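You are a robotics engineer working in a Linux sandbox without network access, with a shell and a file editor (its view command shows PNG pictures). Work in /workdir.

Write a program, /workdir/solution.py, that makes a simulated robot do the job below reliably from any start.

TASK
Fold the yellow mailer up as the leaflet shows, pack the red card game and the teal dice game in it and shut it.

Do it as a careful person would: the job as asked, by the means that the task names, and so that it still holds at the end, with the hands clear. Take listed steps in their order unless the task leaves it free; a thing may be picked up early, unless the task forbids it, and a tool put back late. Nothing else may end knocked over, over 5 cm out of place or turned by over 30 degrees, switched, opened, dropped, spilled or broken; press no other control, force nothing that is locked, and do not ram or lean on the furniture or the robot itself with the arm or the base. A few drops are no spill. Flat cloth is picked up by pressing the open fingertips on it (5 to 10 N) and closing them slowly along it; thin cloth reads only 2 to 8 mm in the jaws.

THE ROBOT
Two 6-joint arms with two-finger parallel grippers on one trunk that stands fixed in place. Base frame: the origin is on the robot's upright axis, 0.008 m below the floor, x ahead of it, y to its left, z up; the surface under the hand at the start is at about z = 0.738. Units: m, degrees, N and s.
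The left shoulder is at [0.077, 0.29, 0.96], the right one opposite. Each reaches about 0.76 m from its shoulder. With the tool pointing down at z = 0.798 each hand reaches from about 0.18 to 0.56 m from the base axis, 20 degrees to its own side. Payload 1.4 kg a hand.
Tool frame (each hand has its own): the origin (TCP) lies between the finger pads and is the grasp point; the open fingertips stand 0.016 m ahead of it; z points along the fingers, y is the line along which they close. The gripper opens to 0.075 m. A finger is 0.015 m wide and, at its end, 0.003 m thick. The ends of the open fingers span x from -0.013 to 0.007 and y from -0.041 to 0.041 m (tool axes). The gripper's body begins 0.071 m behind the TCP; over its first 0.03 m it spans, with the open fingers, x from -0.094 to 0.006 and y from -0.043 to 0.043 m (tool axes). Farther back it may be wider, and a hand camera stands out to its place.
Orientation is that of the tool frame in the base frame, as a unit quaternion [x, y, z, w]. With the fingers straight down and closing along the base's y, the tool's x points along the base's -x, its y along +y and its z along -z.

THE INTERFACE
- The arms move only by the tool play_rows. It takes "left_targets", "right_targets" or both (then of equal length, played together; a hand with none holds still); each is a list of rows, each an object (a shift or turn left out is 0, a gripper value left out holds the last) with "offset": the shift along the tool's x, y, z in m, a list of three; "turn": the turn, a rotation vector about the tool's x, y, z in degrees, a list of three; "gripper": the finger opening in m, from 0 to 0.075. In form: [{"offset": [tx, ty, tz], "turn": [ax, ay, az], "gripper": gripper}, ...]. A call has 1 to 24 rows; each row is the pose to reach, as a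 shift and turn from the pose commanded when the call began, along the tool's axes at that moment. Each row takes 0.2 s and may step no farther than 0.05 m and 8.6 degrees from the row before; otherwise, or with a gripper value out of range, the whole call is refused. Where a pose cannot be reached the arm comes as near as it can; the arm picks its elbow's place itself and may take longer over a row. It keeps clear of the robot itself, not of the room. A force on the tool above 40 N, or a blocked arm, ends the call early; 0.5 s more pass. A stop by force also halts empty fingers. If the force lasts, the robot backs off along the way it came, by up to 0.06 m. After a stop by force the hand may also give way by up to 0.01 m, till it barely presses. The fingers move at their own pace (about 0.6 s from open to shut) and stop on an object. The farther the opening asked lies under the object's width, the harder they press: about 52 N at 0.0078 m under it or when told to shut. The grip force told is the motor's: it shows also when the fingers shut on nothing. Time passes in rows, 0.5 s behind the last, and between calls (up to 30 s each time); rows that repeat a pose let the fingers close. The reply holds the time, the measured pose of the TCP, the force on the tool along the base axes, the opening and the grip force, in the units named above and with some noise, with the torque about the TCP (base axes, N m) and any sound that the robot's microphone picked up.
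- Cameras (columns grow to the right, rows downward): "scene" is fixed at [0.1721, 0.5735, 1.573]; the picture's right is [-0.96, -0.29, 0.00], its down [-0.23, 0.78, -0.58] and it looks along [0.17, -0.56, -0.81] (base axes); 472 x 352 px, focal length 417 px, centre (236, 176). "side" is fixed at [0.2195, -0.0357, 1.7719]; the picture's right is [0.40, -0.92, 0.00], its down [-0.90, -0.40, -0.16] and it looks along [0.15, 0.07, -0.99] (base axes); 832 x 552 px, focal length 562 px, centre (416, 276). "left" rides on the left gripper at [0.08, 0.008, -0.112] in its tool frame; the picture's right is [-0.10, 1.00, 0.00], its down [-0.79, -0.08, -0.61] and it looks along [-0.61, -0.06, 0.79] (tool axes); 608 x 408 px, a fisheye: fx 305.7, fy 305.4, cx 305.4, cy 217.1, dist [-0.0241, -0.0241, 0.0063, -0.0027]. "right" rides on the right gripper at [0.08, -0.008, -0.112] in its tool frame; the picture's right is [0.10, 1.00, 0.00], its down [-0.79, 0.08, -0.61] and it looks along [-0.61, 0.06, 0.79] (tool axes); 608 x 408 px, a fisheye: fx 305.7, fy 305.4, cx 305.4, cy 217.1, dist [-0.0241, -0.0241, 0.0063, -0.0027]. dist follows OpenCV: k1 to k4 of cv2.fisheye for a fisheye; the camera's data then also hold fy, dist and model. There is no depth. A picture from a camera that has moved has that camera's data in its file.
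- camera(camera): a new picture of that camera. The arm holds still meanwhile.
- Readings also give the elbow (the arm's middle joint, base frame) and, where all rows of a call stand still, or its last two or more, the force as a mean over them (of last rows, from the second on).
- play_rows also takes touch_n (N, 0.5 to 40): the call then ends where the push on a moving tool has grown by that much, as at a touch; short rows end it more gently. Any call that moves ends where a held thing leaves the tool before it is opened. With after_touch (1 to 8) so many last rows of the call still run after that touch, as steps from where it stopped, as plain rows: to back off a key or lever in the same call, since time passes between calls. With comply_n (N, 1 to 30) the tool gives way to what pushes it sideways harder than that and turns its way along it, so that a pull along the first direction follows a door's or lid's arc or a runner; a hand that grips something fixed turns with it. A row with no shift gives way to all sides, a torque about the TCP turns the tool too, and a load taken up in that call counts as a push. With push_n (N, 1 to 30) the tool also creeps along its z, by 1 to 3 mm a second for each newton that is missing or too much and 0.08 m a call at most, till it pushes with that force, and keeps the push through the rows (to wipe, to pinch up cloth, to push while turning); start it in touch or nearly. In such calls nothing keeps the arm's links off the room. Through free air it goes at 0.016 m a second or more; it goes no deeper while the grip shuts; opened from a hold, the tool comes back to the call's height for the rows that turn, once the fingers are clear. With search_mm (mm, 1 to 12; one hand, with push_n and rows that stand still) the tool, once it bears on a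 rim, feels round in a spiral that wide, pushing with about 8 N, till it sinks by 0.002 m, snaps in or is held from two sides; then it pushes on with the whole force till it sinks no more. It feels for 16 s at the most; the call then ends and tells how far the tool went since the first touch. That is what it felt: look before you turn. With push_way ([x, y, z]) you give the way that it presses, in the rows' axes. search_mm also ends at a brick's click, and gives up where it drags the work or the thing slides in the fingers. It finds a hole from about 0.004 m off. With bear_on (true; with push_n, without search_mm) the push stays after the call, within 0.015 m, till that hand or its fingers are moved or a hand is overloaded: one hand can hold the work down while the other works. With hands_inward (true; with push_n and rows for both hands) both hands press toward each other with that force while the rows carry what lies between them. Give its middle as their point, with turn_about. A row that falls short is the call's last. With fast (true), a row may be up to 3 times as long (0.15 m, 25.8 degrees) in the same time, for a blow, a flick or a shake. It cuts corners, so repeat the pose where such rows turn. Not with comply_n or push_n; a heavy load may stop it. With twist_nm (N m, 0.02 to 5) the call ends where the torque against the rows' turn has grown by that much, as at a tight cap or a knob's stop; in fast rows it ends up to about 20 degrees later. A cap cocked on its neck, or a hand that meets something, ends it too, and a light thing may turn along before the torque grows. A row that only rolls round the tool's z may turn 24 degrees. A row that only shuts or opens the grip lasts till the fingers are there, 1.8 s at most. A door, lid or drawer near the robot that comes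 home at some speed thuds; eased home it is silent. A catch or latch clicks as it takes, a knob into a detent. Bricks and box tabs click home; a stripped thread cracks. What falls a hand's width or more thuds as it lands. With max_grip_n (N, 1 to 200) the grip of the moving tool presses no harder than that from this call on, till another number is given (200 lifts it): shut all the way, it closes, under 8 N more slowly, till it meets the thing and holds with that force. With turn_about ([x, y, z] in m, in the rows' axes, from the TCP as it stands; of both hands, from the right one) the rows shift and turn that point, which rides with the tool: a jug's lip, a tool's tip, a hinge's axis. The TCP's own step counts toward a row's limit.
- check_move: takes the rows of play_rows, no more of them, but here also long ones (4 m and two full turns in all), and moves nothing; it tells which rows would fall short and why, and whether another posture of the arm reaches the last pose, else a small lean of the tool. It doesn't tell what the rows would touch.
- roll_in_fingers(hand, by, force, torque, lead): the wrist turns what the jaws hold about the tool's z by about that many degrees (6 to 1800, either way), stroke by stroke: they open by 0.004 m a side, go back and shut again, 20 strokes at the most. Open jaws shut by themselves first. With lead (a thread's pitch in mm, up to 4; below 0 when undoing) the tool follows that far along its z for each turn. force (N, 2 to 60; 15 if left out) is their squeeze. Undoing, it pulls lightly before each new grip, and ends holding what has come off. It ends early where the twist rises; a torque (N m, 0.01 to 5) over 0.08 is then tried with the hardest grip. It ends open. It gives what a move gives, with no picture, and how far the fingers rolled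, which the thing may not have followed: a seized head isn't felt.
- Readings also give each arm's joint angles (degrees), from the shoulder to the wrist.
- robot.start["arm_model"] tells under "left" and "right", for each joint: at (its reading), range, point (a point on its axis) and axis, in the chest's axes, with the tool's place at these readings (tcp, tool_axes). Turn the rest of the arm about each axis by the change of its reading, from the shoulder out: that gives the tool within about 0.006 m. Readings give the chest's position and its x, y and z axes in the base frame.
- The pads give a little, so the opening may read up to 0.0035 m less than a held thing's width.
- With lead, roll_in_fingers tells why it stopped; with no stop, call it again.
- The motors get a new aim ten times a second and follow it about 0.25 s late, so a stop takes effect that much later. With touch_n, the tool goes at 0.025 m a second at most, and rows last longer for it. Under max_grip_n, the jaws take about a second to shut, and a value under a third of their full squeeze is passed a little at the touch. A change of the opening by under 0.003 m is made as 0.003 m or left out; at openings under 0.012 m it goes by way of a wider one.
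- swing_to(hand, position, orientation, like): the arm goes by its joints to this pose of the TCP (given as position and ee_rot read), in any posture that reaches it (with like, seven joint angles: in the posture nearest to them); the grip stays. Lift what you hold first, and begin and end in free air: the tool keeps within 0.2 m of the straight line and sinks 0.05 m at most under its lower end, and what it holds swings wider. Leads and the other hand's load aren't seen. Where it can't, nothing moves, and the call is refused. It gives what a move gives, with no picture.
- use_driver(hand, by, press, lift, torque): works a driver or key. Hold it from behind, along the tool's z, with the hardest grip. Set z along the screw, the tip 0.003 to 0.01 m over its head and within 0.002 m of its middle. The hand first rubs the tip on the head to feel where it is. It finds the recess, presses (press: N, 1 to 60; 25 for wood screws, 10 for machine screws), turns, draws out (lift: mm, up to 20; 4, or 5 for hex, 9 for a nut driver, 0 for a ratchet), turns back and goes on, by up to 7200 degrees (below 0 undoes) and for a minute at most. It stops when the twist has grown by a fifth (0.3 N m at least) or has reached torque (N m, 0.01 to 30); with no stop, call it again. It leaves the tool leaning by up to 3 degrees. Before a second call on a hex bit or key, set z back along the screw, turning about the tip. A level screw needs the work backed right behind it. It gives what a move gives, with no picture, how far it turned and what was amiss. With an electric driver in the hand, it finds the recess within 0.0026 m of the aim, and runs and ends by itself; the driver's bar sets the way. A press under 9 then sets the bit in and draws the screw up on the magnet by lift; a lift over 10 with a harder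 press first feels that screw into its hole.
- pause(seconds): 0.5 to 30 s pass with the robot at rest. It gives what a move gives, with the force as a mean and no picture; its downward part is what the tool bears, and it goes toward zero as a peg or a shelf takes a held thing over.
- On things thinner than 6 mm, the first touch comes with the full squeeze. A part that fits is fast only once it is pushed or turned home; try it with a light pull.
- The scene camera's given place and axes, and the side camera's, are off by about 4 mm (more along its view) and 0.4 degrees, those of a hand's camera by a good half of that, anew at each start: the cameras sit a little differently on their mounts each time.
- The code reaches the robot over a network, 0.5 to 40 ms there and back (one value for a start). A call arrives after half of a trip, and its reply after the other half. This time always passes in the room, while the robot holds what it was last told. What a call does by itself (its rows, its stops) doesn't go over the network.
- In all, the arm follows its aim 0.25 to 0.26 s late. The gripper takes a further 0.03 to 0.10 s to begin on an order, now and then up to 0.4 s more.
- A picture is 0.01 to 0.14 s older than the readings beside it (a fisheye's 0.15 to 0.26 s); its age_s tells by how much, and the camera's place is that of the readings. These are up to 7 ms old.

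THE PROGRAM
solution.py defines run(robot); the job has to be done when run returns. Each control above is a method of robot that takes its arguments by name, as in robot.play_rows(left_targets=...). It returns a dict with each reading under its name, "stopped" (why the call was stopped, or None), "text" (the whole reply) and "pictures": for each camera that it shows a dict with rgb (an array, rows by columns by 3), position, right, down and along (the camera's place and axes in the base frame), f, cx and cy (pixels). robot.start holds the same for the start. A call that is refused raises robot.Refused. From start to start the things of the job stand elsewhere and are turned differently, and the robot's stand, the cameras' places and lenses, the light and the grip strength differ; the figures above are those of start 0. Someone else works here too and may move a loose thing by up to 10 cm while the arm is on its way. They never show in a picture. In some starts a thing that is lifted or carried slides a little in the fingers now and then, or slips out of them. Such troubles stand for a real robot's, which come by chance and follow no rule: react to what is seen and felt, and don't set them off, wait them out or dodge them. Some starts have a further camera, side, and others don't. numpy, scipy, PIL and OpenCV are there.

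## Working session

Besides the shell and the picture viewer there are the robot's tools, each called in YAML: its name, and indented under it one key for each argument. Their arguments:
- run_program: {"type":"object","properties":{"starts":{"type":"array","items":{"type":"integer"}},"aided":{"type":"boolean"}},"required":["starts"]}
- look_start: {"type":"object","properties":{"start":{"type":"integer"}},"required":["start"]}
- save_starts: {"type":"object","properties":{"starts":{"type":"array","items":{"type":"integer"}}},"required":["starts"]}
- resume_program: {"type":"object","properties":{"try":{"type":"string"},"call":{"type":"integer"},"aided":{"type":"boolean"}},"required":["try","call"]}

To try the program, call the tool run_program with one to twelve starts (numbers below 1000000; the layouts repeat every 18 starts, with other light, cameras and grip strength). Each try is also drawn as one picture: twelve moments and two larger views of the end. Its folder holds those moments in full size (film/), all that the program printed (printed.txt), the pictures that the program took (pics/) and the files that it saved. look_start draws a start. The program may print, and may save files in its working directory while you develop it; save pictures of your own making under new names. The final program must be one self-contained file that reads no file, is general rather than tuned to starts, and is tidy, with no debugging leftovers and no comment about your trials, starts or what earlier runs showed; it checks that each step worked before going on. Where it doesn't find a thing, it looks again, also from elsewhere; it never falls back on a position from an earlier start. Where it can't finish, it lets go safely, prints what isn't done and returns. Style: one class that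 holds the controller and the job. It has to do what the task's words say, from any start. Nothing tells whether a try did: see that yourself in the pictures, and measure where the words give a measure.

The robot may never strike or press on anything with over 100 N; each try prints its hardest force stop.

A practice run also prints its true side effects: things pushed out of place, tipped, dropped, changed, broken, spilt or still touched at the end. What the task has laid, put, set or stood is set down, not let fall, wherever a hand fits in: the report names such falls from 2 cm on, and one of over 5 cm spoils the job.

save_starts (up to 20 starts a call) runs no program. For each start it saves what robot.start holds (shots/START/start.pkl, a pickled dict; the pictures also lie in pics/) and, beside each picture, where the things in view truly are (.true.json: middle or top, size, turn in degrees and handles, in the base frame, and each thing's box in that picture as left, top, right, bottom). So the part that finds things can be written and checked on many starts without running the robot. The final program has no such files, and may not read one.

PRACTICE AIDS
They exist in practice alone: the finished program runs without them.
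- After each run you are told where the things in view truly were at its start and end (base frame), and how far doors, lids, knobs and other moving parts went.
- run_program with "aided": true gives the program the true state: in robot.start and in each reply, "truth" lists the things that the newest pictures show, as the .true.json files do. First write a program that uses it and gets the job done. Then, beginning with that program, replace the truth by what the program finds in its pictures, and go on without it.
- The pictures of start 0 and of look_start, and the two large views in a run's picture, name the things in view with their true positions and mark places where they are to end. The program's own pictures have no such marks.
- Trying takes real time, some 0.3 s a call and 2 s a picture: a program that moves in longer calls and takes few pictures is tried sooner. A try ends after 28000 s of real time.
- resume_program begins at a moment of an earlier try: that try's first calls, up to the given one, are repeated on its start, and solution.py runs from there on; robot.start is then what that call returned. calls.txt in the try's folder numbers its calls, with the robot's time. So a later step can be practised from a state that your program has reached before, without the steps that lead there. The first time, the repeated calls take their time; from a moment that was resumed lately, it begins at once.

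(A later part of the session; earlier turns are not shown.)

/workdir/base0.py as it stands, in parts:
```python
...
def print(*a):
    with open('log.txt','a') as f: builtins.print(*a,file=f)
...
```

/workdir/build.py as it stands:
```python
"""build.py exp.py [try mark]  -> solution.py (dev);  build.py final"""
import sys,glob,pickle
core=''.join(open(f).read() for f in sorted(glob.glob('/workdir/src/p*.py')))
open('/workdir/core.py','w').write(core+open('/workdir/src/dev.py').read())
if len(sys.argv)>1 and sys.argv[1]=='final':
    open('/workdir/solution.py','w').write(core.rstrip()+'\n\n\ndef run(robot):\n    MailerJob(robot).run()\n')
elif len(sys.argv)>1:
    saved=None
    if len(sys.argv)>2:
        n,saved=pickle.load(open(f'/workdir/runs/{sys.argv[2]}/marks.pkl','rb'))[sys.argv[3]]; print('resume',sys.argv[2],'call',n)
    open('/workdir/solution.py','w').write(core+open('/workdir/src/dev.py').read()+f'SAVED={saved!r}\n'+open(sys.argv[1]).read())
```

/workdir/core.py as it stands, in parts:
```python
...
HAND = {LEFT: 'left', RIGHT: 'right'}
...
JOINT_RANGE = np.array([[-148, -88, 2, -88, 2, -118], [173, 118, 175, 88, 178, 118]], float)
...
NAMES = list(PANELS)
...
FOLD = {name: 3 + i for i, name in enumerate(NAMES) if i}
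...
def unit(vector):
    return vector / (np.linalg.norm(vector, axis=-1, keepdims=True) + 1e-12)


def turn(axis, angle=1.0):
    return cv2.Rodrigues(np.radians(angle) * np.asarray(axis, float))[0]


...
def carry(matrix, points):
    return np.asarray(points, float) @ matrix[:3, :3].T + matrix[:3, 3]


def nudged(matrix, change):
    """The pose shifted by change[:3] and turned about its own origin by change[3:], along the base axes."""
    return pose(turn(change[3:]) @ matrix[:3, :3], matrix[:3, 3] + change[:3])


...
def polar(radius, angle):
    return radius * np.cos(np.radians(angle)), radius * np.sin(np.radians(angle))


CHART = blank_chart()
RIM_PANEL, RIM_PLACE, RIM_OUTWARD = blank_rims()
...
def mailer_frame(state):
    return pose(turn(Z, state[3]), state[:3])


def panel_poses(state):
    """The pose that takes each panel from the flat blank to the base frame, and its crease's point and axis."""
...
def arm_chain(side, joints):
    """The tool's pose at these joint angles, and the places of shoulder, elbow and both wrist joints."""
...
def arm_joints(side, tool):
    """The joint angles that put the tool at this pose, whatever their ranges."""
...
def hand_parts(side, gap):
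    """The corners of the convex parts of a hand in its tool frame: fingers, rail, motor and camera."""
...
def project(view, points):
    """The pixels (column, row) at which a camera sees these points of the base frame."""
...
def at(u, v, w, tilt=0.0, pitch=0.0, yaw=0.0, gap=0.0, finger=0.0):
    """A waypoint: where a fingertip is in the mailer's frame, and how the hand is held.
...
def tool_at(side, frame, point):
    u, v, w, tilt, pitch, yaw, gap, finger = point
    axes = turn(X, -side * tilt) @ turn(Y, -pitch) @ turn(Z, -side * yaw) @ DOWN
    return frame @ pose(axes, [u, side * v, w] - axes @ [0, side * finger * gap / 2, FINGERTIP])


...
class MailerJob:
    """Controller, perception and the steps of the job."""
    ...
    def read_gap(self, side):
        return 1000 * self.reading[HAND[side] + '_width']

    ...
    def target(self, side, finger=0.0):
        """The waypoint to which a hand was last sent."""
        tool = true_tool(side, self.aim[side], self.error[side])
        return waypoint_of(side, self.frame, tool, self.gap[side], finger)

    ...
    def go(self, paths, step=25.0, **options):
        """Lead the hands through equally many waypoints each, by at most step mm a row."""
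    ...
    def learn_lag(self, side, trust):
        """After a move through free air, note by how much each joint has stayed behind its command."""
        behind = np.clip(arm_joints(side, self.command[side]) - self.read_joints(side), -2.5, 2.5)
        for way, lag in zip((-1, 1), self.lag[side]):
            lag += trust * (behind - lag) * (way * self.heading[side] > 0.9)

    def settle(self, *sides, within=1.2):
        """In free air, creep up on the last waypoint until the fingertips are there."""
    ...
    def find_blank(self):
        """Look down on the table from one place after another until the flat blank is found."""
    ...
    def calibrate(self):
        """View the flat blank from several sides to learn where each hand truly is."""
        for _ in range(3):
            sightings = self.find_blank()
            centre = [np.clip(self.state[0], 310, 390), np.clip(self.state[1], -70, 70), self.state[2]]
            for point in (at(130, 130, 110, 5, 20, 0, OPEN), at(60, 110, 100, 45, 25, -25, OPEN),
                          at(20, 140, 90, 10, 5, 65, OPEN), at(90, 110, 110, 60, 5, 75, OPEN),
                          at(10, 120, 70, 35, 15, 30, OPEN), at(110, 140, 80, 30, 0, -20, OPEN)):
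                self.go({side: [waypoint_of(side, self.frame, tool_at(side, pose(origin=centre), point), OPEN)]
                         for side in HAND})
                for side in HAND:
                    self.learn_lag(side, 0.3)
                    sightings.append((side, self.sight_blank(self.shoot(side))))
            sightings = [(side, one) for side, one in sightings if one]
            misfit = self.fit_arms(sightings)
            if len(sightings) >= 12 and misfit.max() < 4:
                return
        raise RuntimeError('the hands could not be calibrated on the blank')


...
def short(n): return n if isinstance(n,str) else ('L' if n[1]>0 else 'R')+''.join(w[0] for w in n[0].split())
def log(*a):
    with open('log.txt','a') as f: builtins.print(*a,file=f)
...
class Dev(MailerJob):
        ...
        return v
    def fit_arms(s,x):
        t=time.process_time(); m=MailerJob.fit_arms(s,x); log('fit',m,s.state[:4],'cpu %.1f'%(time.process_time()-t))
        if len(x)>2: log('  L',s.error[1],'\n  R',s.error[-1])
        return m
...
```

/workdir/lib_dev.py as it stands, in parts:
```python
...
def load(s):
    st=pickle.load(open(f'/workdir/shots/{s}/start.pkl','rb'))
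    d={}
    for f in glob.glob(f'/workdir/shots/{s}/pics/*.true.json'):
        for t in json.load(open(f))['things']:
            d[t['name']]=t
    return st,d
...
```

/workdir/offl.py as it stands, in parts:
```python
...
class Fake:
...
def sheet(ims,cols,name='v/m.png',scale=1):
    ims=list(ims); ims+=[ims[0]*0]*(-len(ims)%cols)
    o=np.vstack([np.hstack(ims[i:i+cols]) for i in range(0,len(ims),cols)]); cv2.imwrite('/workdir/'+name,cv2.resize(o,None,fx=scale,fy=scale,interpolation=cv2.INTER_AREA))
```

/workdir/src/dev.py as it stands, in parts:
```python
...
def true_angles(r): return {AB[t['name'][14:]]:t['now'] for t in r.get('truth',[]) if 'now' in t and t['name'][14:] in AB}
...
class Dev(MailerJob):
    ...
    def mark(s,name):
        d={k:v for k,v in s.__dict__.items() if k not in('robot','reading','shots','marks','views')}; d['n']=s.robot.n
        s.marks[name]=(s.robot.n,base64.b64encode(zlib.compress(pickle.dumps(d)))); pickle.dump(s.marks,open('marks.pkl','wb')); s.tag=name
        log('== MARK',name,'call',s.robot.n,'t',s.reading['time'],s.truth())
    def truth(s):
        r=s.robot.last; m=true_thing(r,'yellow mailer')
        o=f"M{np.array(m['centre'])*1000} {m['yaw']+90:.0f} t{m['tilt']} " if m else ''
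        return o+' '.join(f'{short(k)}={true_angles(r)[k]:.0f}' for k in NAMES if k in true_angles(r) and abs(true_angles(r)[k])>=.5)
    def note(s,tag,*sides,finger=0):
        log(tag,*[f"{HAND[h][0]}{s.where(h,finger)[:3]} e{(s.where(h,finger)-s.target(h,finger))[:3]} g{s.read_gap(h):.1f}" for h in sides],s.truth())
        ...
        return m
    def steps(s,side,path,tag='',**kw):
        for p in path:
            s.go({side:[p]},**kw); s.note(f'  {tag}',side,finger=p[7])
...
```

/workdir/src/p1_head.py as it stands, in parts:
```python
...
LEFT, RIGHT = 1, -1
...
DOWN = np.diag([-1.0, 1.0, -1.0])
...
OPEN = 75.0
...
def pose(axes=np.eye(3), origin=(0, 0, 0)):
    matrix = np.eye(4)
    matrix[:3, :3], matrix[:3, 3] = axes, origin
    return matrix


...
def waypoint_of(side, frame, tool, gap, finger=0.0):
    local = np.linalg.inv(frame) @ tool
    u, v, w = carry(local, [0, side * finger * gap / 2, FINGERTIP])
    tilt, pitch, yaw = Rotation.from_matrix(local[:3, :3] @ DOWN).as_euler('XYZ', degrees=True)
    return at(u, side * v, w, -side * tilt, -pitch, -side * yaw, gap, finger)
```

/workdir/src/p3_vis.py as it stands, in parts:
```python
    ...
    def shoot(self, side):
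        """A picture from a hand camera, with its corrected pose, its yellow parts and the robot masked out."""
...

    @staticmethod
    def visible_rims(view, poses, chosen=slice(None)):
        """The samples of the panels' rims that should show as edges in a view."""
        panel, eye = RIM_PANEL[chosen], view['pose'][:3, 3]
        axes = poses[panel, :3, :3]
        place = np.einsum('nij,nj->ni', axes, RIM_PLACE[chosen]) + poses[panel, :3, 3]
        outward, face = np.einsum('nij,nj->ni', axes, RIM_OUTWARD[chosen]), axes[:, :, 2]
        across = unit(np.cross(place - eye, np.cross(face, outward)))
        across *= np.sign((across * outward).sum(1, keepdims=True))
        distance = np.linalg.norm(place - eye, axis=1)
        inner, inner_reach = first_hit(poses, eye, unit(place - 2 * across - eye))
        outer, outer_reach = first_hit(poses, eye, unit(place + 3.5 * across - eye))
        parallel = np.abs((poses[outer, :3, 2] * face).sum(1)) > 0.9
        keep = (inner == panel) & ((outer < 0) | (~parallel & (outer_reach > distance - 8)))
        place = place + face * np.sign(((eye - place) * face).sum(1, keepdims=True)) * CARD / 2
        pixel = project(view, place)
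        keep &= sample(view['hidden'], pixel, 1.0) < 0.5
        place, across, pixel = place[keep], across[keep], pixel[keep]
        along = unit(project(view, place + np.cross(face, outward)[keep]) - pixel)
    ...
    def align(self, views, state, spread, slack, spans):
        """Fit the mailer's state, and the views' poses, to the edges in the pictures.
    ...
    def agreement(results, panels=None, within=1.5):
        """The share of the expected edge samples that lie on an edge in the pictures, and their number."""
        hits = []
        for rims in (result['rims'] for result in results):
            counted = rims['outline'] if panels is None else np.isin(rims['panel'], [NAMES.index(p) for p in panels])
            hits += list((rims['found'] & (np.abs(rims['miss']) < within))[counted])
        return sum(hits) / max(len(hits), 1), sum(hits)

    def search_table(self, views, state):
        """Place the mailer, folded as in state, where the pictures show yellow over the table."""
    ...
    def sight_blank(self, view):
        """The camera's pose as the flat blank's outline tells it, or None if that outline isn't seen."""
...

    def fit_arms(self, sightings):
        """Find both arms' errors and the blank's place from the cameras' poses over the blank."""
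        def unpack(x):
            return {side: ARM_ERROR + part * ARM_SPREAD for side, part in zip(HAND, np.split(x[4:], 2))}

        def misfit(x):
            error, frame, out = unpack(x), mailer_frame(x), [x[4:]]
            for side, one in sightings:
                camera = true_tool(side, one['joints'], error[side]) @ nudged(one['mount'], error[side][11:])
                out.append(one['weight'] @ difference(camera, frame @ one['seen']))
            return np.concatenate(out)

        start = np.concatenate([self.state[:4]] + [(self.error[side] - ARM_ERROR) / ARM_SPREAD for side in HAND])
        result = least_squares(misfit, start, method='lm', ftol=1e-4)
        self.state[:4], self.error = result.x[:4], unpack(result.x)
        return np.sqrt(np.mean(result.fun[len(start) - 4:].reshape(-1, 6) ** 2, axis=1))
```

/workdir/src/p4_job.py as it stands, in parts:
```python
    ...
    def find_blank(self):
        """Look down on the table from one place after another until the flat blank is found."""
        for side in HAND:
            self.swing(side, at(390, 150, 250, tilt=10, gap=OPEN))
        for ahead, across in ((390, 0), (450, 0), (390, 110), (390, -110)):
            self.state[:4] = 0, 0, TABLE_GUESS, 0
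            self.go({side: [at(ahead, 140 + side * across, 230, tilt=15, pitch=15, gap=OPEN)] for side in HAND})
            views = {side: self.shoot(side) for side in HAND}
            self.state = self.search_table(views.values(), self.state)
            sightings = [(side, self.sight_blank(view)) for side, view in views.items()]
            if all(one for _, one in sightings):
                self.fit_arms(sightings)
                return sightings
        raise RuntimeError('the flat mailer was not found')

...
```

```bash
cd /workdir && cat > t2.py <<'E'
from offl import *
ims=[];OUT={}
for s in (16,13,1):
    rec=pickle.load(open(f'runs/011_start{s}/rec.pkl','rb')); S=[]; VV={1:[],-1:[]}
    j=MailerJob(Fake(rec[1]['r']))
    for i,e in enumerate(rec[1:]):
        j.reading=e['r']; V={}
        for side,h in HAND.items():
            j.robot.lens=e['pics'][h]; V[side]=j.shoot(side)
            if j.read_gap(side)>70: VV[side].append(V[side])
        if i==0: j.state=j.search_table(V.values(),j.state)
        S+=[(side,j.sight_blank(V[side])) for side in V]
        if i in(0,21): j.fit_arms(S)
    for side in HAND:
        v=dict(VV[side][0]); v['pose']=nudged(v['mount'],j.error[side][11:])
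        OUT[s,side]=(VV[side],j.error[side])
        im=np.mean([x['lens']['rgb'] for x in VV[side]],0)
        for jaw in(-1,1):
            c=project(v,np.array([0,jaw*39,10.])).astype(int); k=7
            o=cv2.resize(np.clip(im[c[1]-14:c[1]+36,c[0]-20:c[0]+20,::-1]*1.6,0,255).astype('uint8'),None,fx=k,fy=k,interpolation=cv2.INTER_CUBIC)
            P=hand_parts(side,75)[0 if jaw>0 else 3]; q=((project(v,P)-c+[20,14]+.5)*k).astype(int)
            for a,b in((0,1),(0,2),(1,3),(2,3),(0,4),(1,5),(2,6)): cv2.line(o,tuple(q[a].tolist()),tuple(q[b].tolist()),(0,0,255),1)
            ims.append(o)
pickle.dump(OUT,open('t2.pkl','wb'))
sheet(ims,4)
E
python t2.py
```

```text
(no output)
```

View /workdir/v/m.png

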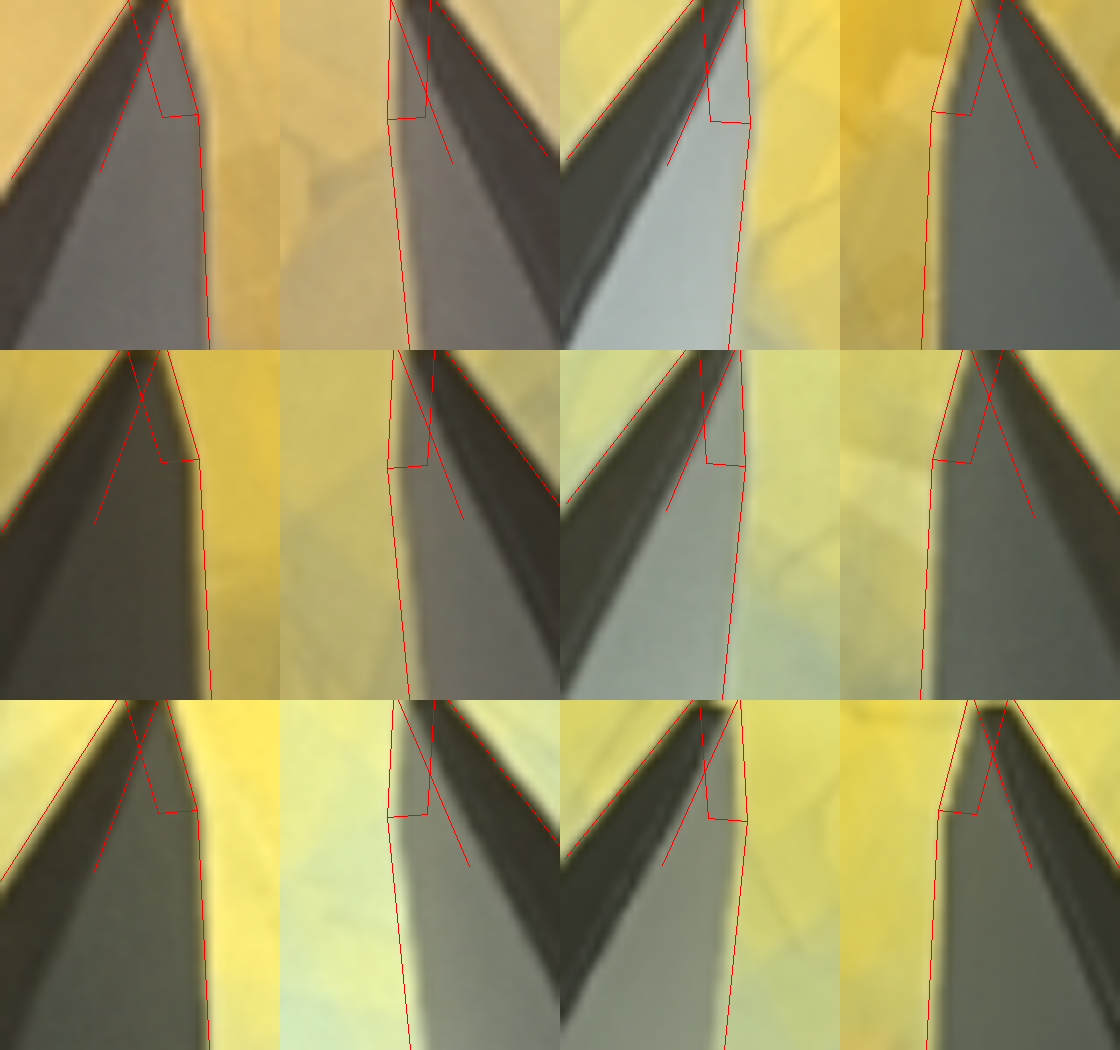

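```bash
cd /workdir && python - <<'E'
s=open('src/p3_vis.py').read()
s=s.replace('''    def fit_arms(self, sightings):
        """Find both arms' errors and the blank's place from the cameras' poses over the blank."""''','''    @staticmethod
    def sight_fingers(views):
        """A corner of each open fingertip, and the pixel where it shows in the hand's own pictures."""
        zoom, view, found = 4, dict(views[0], pose=views[0]['mount']), []
        chroma = np.mean([one['chroma'] for one in views], 0)
        for jaw in (1, -1):
            outline = np.array([(6, 37.7, 16), (6, 40.4, 16), (6, 43.8, -6), (-27, 37.8, -6), (-5, 37.8, 16)])
            pixels = project(view, outline * [1, jaw, 1])
            shape = np.ones((24 * zoom, 28 * zoom), np.float32)
            cv2.fillPoly(shape, [np.round((pixels - pixels[0] + [14, 8]) * zoom).astype(np.int32)], 0)
            window = cv2.resize(cv2.getRectSubPix(chroma, (80, 80), pixels[0].tolist()), None, fx=zoom, fy=zoom)
            _, score, _, place = cv2.minMaxLoc(cv2.matchTemplate(window, shape, cv2.TM_CCOEFF_NORMED))
            if score > 0.85:
                found.append((view, outline[0] * [1, jaw, 1], pixels[0] + (np.array(place) + 0.5) / zoom - [26, 32]))
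        return found

    def fit_arms(self, sightings, fingertips=()):
        """Find both arms' errors and the blank's place from the cameras' poses over the blank."""''')
s=s.replace('''            error, frame, out = unpack(x), mailer_frame(x), [x[4:]]
''','''            error, frame, out = unpack(x), mailer_frame(x), [x[4:]]
            for side, (view, corner, pixel) in fingertips:
                out.append((project(dict(view, pose=nudged(view['mount'], error[side][11:])), corner) - pixel) / 0.5)
''')
s=s.replace("result.fun[len(start) - 4:].reshape(-1, 6)","result.fun[-6 * len(sightings):].reshape(-1, 6)")
open('src/p3_vis.py','w').write(s)
s=open('src/p4_job.py').read()
s=s.replace("            sightings = self.find_blank()\n","            sightings, views = self.find_blank(), {side: [] for side in HAND}\n")
s=s.replace("                    sightings.append((side, self.sight_blank(self.shoot(side))))\n","                    views[side].append(self.shoot(side))\n                    sightings.append((side, self.sight_blank(views[side][-1])))\n")
s=s.replace("misfit = self.fit_arms(sightings)\n","misfit = self.fit_arms(sightings, [(side, tip) for side in HAND for tip in self.sight_fingers(views[side])])\n")
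open('src/p4_job.py','w').write(s)
s=open('src/dev.py').read()
s=s.replace("def fit_arms(s,x):","def fit_arms(s,x,f=()):").replace("m=MailerJob.fit_arms(s,x); log('fit',m,s.state[:4],'cpu %.1f'%(time.process_time()-t))","m=MailerJob.fit_arms(s,x,f); log('fit',m,s.state[:4],len(f))")
open('src/dev.py','w').write(s)
E
python build.py && cat > t3.py <<'E'
from offl import *
for k,(V,e) in pickle.load(open('t2.pkl','rb')).items():
    print(k,[project(dict(v,pose=nudged(v['mount'],e[11:])),c)-p for v,c,p in MailerJob.sight_fingers(V[:6])])
E
python t3.py
cat > dry.py <<'E'
"""dry run of motion code: reach and clearance of every row"""
from core import *
from scipy.spatial import cKDTree
def cloud(part,n=4):
    t=np.linspace(0,1,n)[:,None,None,None]; return np.unique(np.round((part[:,None]*t+part[None]*(1-t)).reshape(-1,3),1),axis=0)
_C={}
def clouds(side,gap):
    k=(side,round(gap/5))
    if k not in _C:
        P=hand_parts(side,k[1]*5); st=np.linspace([-15,side*4,-105],[70,side*7,-118],8)
        f=np.vstack([cloud(p,5) for p in P[:6]])
        _C[k]=dict(tip=f[f[:,2]>=-8],fin=f[f[:,2]<-8],body=np.vstack([cloud(P[6],7),cloud(P[7],5)]),cam=np.vstack([cloud(P[8],3),st]))
    return _C[k]
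g=np.stack(np.meshgrid(np.arange(-126,304,3.),np.arange(-219,220,3.),[1.5],indexing='ij'),-1).reshape(-1,3)
lab=CHART[(g[:,0]*2+640).astype(int),(g[:,1]*2+640).astype(int)]; FLAT=np.vstack([g[lab>=0],RIM_PLACE]); LAB=np.r_[lab[lab>=0],RIM_PANEL]
def card(state):
    P=panel_poses(state)[0]; return np.einsum('nij,nj->ni',P[LAB,:3,:3],FLAT)+P[LAB,:3,3]
def mk(x=360,y=0,yaw=0,z=732,**a):
    s=np.r_[x,y,z,yaw,np.zeros(16)]
    for n in NAMES[1:]:
        k=short(n)
        s[FOLD[n]]=a.get(k,a.get(k[1:],0) if not isinstance(n,str) else 0)
    return s
def armpts(side,q):
    p=arm_chain(side,q)[1]; r=unit(np.cross(np.cross(p[3]-p[2],Z) if 0 else turn(Z,-side*q[0])@Y,p[2]-p[3]))
    return np.vstack([np.linspace(p[1],p[2],8),np.linspace(p[2],p[3],3),np.linspace(p[3],p[3]+80*r,3)])
def jmargin(side,T):
    q=arm_joints(side,T); m=np.minimum(q-JOINT_RANGE[0]-[0,0,14,0,0,0],JOINT_RANGE[1]-q); miss=np.linalg.norm(arm_chain(side,q)[0][:3,3]-T[:3,3])
    if miss>.1: m[2]=-miss
    A=armpts(side,q); d=np.linalg.norm(np.c_[np.maximum(A[:,0]-110,0),np.maximum(abs(A[:,2]-880)-10,0)],axis=1).min()-38
    c=clouds(side,0); A=carry(T,np.vstack([c['body'],c['cam']])); d=min(d,np.linalg.norm(np.c_[np.maximum(A[:,0]-110,0),np.maximum(abs(A[:,2]-880)-10,0)],axis=1).min())
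    return np.r_[m,d],q
def clear(side,point,state,other=None):
    F=mailer_frame(state); T=tool_at(side,F,point); tree=cKDTree(card(state)); o=''
    C={k:carry(T,v) for k,v in clouds(side,point[6]).items()}
    for k,v in C.items():
        d,i=tree.query(v); a=d.argmin(); o+=f' {k}:{d[a]-1.5:.0f}{short(NAMES[LAB[i[a]]])}'
    m,q=jmargin(side,T); A=armpts(side,q); d,i=tree.query(A); o+=f' arm:{d.min()-38:.0f}'
    o+=f" low:{min(C[k][:,2].min() for k in('fin','body','cam'))-state[2]:.0f}/{A[:,2].min()-38-state[2]:.0f}"
    if other is not None:
        T2=tool_at(-side,F,other); t2=cKDTree(carry(T2,np.vstack(list(clouds(-side,other[6]).values())))); B=armpts(-side,arm_joints(-side,T2)); al=np.vstack(list(C.values()))
        o+=f" other:{min(t2.query(al)[0].min(),t2.query(A)[0].min()-38,cKDTree(B).query(al)[0].min()-38,cKDTree(B).query(A)[0].min()-76):.0f}"
    print(np.round(point).astype(int),o,'q',np.round(q).astype(int))
def reach(name,path,xs=(280,320,360,400,440),ys=(-60,0,60),z=730):
    o=f'{name:10s}'
    for x in xs:
        o+=f' |{x}:'
        for y in ys:
            m=np.min([jmargin(1,tool_at(1,mailer_frame(mk(x,y,0,z)),p))[0] for p in path],0); o+=f" {m.min():3.0f}{'absepyrC'[1:][m.argmin()]}"
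    print(o)
E
cat > d1.py <<'E'
from dry import *
reach('hold',[at(-30,50,0,45,10)])
reach('hold90',[at(20,70,0,35,5,80)])
reach('pry bear',[at(88,165,0,20,15),at(88,135,25,20,15)])
reach('pry bear0',[at(88,165,0,20,0),at(88,135,25,20,0)])
reach('under',[at(112,170,0,55,0),at(112,60,0,55,0),at(64,60,50,55,0),at(30,60,25,55,0)])
reach('front10',[at(-138,40,0,15,10,90),at(-25,40,0,15,0,90)])
reach('front20',[at(-138,40,0,0,20,90),at(-25,40,0,15,0,90)])
reach('side',[at(0,230,0,20,15),at(0,120,100,20,25),at(-15,60,60,15,25,0,40,-1),at(-15,85,25,0,25,0,20,-1)])
reach('wing',[at(75,115,140,75,0,90,50,-1),at(40,70,140,75,0,90,50,-1),at(64,55,140,75,0,90,0,-1)])
reach('wing-',[at(75,115,140,75,0,-90,50,1),at(40,70,140,75,0,-90,50,1),at(64,55,140,75,0,-90,0,1)])
reach('wing90',[at(75,115,140,88,0,90,50,-1),at(40,70,140,88,0,90,50,-1),at(64,55,140,88,0,90,0,-1)])
reach('tuck',[at(75,40,215,10,0,90,50,-1),at(35,40,185,10,0,90,50,-1),at(64,40,160,10,0,90,0,-1)])
H=at(-35,50,3,45,15)
for a in (0,20,45,70,90,110,130,150):
    u,w=polar(45,a); n=polar(7,a-90)
    clear(-1,at(64+u+n[0],62,max(w+n[1],2),55,0),mk(back=a),H); print('   ',end=''); clear(1,H,mk(back=a))
E
python d1.py
```

```text
(16, 1) [array([-0.7, -0.2]), array([-1.3,  0.9])]
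(16, -1) [array([-1.6,  0.1]), array([-1.1,  0.4])]
(13, 1) [array([-1.5, -0.2]), array([ 0.6, -0.8])]
(13, -1) [array([-0.7, -0. ]), array([-0.8, -0. ])]
(1, 1) [array([-1.2, -0.1]), array([-1. , -0.5])]
(1, -1) [array([-0.6, -1.7]), array([ 0.8, -1.2])]
hold       |280:  28e  21e  17e |320:  36e  29e  27e |360:  45e  39e  36e |400:  54e  49e  47e |440:  55y  51y  47y
hold90     |280:  43e  34e  28e |320:  51e  43e  38e |360:  61e  53e  48e |400:  62y  59y  56y |440:  61y  58y  56y
pry bear   |280:  48e  43e  42e |320:  58e  54e  53e |360:  69e  65e  64e |400:  67p  67p  66p |440:  59e  60p  59p
pry bear0  |280:  61p  61p  59p |320:  55p  55p  53p |360:  47p  48p  46p |400:  38p  39p  38p |440:  15e  27p  26p
under      |280:  33y  33y  33y |320:  33y  33y  33y |360:  33y  33y  31p |400:  33y  33y  19p |440:  10e  -6e -23e
front10    |280: -13C -13C -13C |320:   9C   9C   9C |360:  46C  38e  25e |400:  56p  43e  31e |440:  50p  49e  38e
front20    |280: -27C -27C -27C |320: -23C -23C -23C |360:  13C  13C  13C |400:  52C  52C  39e |440:  50p  55p  44e
side       |280:   2C   2C   2C |320:  31e  30e  25e |360:  41e  40e  33e |400:  52e  49e  42e |440:  63e  58e  52e
wing       |280:  18y  13y   2r |320:  17y  13y   5r |360:  17y  13y   7r |400:  16y  13y   9r |440:  16y  13y   6p
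wing-      |280: -30r -10r  13y |320: -26r  -6r  13y |360: -23r  -3r  13y |400: -20r  -1r  13y |440: -18r   1r   4p
wing90     |280:   3p   0y -51r |320:   8y   0y -49r |360:   7y   0y -48r |400:   7y   0y -47r |440:   6y   0y -59p
tuck       |280:   6p  13p  17p |320: -10p   7p  12p |360: -33e -11p   4p |400: -62e -32e -12p |440: -92e -64e -40e
[109  62   2  55   0   0   0   0]  tip:-1back fin:9Rw body:6Rbe cam:48Ri arm:94 low:9/69 other:172 q [11 63 83 19 36 19]
   [-35  50   3  45  15   0   0   0]  tip:-1floor fin:14floor body:19Lo cam:55Lfe arm:96 low:17/98 q [ 24  37 143 -37  59  41]
[109  62   9  55   0   0   0   0]  tip:-1back fin:-1Rw body:-1Rbe cam:55Ri arm:64 low:16/75 other:171 q [11 62 83 19 36 19]
   [-35  50   3  45  15   0   0   0]  tip:-1floor fin:14floor body:19Lo cam:55Lfe arm:96 low:17/98 q [ 24  37 143 -37  59  41]
[101  62  27  55   0   0   0   0]  tip:-1back fin:-0Rw body:-0Rw cam:43Rw arm:40 low:34/93 other:164 q [11 58 87 20 37 19]
   [-35  50   3  45  15   0   0   0]  tip:-1floor fin:14floor body:19Lo cam:55Lfe arm:96 low:17/98 q [ 24  37 143 -37  59  41]
[86 62 40 55  0  0  0  0]  tip:-1back fin:-0Rw body:1Rw cam:31Rw arm:43 low:47/107 other:156 q [12 53 93 18 37 20]
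   [-35  50   3  45  15   0   0   0]  tip:-1floor fin:14floor body:19Lo cam:55Lfe arm:70 low:17/98 q [ 24  37 143 -37  59  41]
[71 62 45 55  0  0  0  0]  tip:-0back fin:-0Rbe body:-0Rw cam:34Rw arm:57 low:52/112 other:149 q [12 50 98 15 37 20]
   [-35  50   3  45  15   0   0   0]  tip:-1floor fin:14floor body:19Lo cam:55Lfe arm:19 low:17/98 q [ 24  37 143 -37  59  41]
[55 62 45 55  0  0  0  0]  tip:-1back fin:3Rbe body:8Rbe cam:34Rw arm:78 low:52/111 other:141 q [ 13  48 103  12  37  21]
   [-35  50   3  45  15   0   0   0]  tip:-1floor fin:-1Lw body:-0Lw cam:55Lfe arm:4 low:17/98 q [ 24  37 143 -37  59  41]
[40 62 39 55  0  0  0  0]  tip:-1back fin:7Rbe body:10Rbe cam:22Rw arm:97 low:46/106 other:132 q [ 13  47 108   8  37  22]
   [-35  50   3  45  15   0   0   0]  tip:-1floor fin:-0Lw body:-0lid cam:34Lw arm:15 low:17/98 q [ 24  37 143 -37  59  41]
[29 62 29 55  0  0  0  0]  tip:0back fin:10Rbe body:12Rbe cam:33Rw arm:94 low:36/95 other:124 q [ 13  47 111   4  37  23]
   [-35  50   3  45  15   0   0   0]  tip:-1floor fin:-0Lw body:-0lid cam:5Lw arm:44 low:17/98 q [ 24  37 143 -37  59  41]
```

```bash
cd /workdir && python - <<'E'
s=open('src/p1_head.py').read()
s+='''def viewpoint(eye, subject):
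    """The waypoint that puts a hand's camera at eye, with the subject just above the open fingers."""
    u, v, w = np.subtract(subject, eye)
    axes = turn(Z, np.degrees(np.arctan2(v, u))) @ turn(Y, 22 - np.degrees(np.arctan2(np.hypot(u, v), -w))) @ DOWN
    return waypoint_of(LEFT, np.eye(4), pose(axes, eye - axes @ [80, 7, -112]), OPEN)


'''
open('src/p1_head.py','w').write(s)
s=open('src/dev.py').read()
s=s.replace("    def steps(s,",'''    def tlook(s,subject=(10,0,30),eye=(-120,240,270)):
        s.go({h:[viewpoint(eye,subject)] for h in HAND},step=40); V=[]
        for h in HAND:
            s.learn_lag(h,.2); V.append(s.shoot(h))
            for k,a in true_angles(s.robot.last).items(): s.state[FOLD[k]]=a
        sp=np.zeros(20); sp[[0,1,3]]=20,20,8
        st,res=s.align(V,s.state,sp,np.r_[1.5,1.5,1.5,.3,.3,.3],(30,20,12,8,5,3,3)); log('look',st[:4],'d',(st-s.state)[[0,1,3]],s.agreement(res),s.truth()); s.state=st
    def steps(s,''')
open('src/dev.py','w').write(s)
E
cat > e1.py <<'E'
def experiment(j):
    j.calibrate(); j.mark('cal')
    j.tlook()
    x,y,z,yaw=j.state[:4]
    goal=pose(turn(Z,yaw-np.clip(yaw,-4,4)),[x+np.clip(385-x,-25,50),y+np.clip(-50-y,0,70),z])
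    p=at(30,70,-7,25,15)
    j.go({h:[p+at(0,0,40)] for h in HAND}); j.note('free',1,-1); j.settle(1,-1); j.note('settled',1,-1)
    j.go({h:[p] for h in HAND},step=10); j.note('pressed',1,-1)
    j.go({h:[waypoint_of(h,j.frame,tool_at(h,goal,p),0)] for h in HAND},step=8); j.note('dragged',1,-1)
    j.state[:2]=goal[:2,3]; j.state[3]=yaw-np.clip(yaw,-4,4)
    j.go({h:[p+at(0,0,60)] for h in HAND}); j.tlook(); j.mark('drag')
    W=-1 if j.state[1]>0 else 1
    H=at(25,75,-18,35,5,60)
    j.go({W:[at(-140,40,80,15,12,90),at(-140,40,15,15,12,90)],-W:[H+at(0,0,90),H+at(0,0,40)]}); j.settle(W)
    j.go({-W:[H],W:[at(-140,40,-3,15,12,90)]},step=10); j.note('hold',W,-W)
    P=[at(-118,40,-3,15,12,90)]
    for r,a in((51,15),(50,30),(48,45),(44,65),(42,90),(42,120),(42,150),(42,170),(44,200)):
        c,s=polar(r,a); n=polar(4,a-90); P.append(at(-64-c-max(n[0],2 if a<90 else 0),40,s+max(n[1],0),15,12,90))
    j.steps(W,P,'front',step=6)
    j.go({W:[P[-3],P[-4],P[-5],at(-110,40,45,15,12,90),at(-110,40,90,15,0,90)]},step=12); j.note('REST',W)
    j.go({-W:[H+at(0,0,0)],W:[at(-35,40,90,15,0,90)]})
    for a in (60,30,0):
        c,s=polar(40,a); j.go({W:[at(-35,40,90,15,0,90),at(-45,40,35,15,0,90),at(-64-c+4,40,s+2-6*(a==0),15,0,90)]},step=10); j.note('reverse',W)
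        j.go({W:[at(-45,40,40,15,0,90)]},step=10); j.note('  REST',W)
    j.go({h:[j.target(h)+at(0,0,80)] for h in HAND}); j.tlook()
E
python build.py e1.py && cat > d2.py <<'E'
from dry import *
p=viewpoint((-120,240,270),(10,0,30)); reach('look',[p],ys=(-160,0,160)); clear(1,p,mk(back=90,front=90),p)
p=viewpoint((-140,250,270),(50,0,130)); reach('look',[p],ys=(-80,0,80)); clear(1,p,mk(back=90,front=90),p)
for p in (at(130, 130, 110, 5, 20, 0, OPEN), at(60, 110, 100, 45, 25, -25, OPEN),at(20, 140, 90, 10, 5, 65, OPEN), at(90, 110, 110, 60, 5, 75, OPEN),at(10, 120, 70, 35, 15, 30, OPEN), at(110, 140, 80, 30, 0, -20, OPEN)):
    reach('cal',[p],xs=(310,390),ys=(-70,0,70)); clear(1,p,mk(310),p)
for x in (390,450): reach('find',[at(0,140,230,15,15)],xs=(x,),ys=(-110,0,110))
reach('sw',[at(0,150,250,10,0)],xs=(390,),ys=(0,))
clear(1,at(-22,40,3,15,12,90),mk(front=170),at(25,75,3,35,5,60));clear(1,at(-35,40,90,15,0,90),mk(front=90),at(25,75,3,35,5,60))
E
python d2.py
```

```text
look       |280:  50p  40e  22p |320:  50p  45e  28p |360:  48p  47p  32p |400:  46p  46p  34p |440:  43p  45p  34p
[-65 123 192  24  12  64  75   0]  tip:95Lw fin:80tuck body:97tuck cam:184tuck arm:162 low:217/336 other:95 q [ 33  -9 123  42  78 -26]
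look       |280:  41e  34e  34p |320:  44e  37e  37e |360:  48e  42e  42e |400:  54e  48e  47e |440:  61e  55e  51p
[-57 129 233  38  25  61  75   0]  tip:113tuck fin:122tuck body:157tuck cam:222tuck arm:232 low:252/357 other:151 q [ 27 -25 132  32  73 -19]
cal        |310:  52p  56p  58p |390:  41p  47p  50p
[130 130 110   5  20   0  75   0]  tip:105Lbe fin:134Lbe body:172Lbe cam:184Li arm:256 low:134/258 other:153 q [ 23  26 102  32  93  23]
cal        |310:  33e  29e  31e |390:  52e  49e  46y
[ 60 110 100  45  25 -25  75   0]  tip:66Lo fin:80Li body:110Li cam:157Li arm:179 low:83/178 other:171 q [ 10  15 146 -20  56  58]
cal        |310:  51p  53p  48e |390:  43p  46p  47p
[ 20 140  90  10   5  65  75   0]  tip:86Lo fin:117Lo body:158Lo cam:187Li arm:238 low:120/239 other:89 q [ 32  16 119  35  84 -33]
cal        |310:  37y  31y  28y |390:  35y  30y  28y
[ 90 110 110  60   5  75  75   0]  tip:95Lbe fin:112Lbe body:137Lbe cam:94Li arm:203 low:82/200 other:199 q [  9  22 123  11  33 -50]
cal        |310:  38e  32e  31e |390:  57e  52e  51e
[ 10 120  70  35  15  30  75   0]  tip:48Lt fin:71Li body:106Li cam:113Li arm:196 low:74/197 other:166 q [ 20   9 143  -1  64   1]
cal        |310:  52p  48p  42p |390:  35p  33p  27p
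[110 140  80  30   0 -20  75   0]  tip:63Lbe fin:88Li body:125Li cam:181Li arm:211 low:78/192 other:211 q [ 8 38 97 40 60 29]
find       |390:  32p  33p  29p
find       |450:  25p  29p  26p
sw         |390:   6p
[-22  40   3  15  12  90   0   0]  tip:-1front fin:22front body:62front cam:85Lfe arm:144 low:30/149 other:23 q [ 47  33 120   7  89 -41]
[-35  40  90  15   0  90   0   0]  tip:37front fin:60front body:98front cam:131Lfe arm:181 low:119/240 other:50 q [ 44  25 107  38  79 -45]
```

```bash
cd /workdir && sed -i 's/at(390, 150, 250, tilt=10, gap=OPEN)/at(390, 150, 240, tilt=15, pitch=15, gap=OPEN)/' src/p4_job.py && python build.py e1.py
```

```text
(no output)
```

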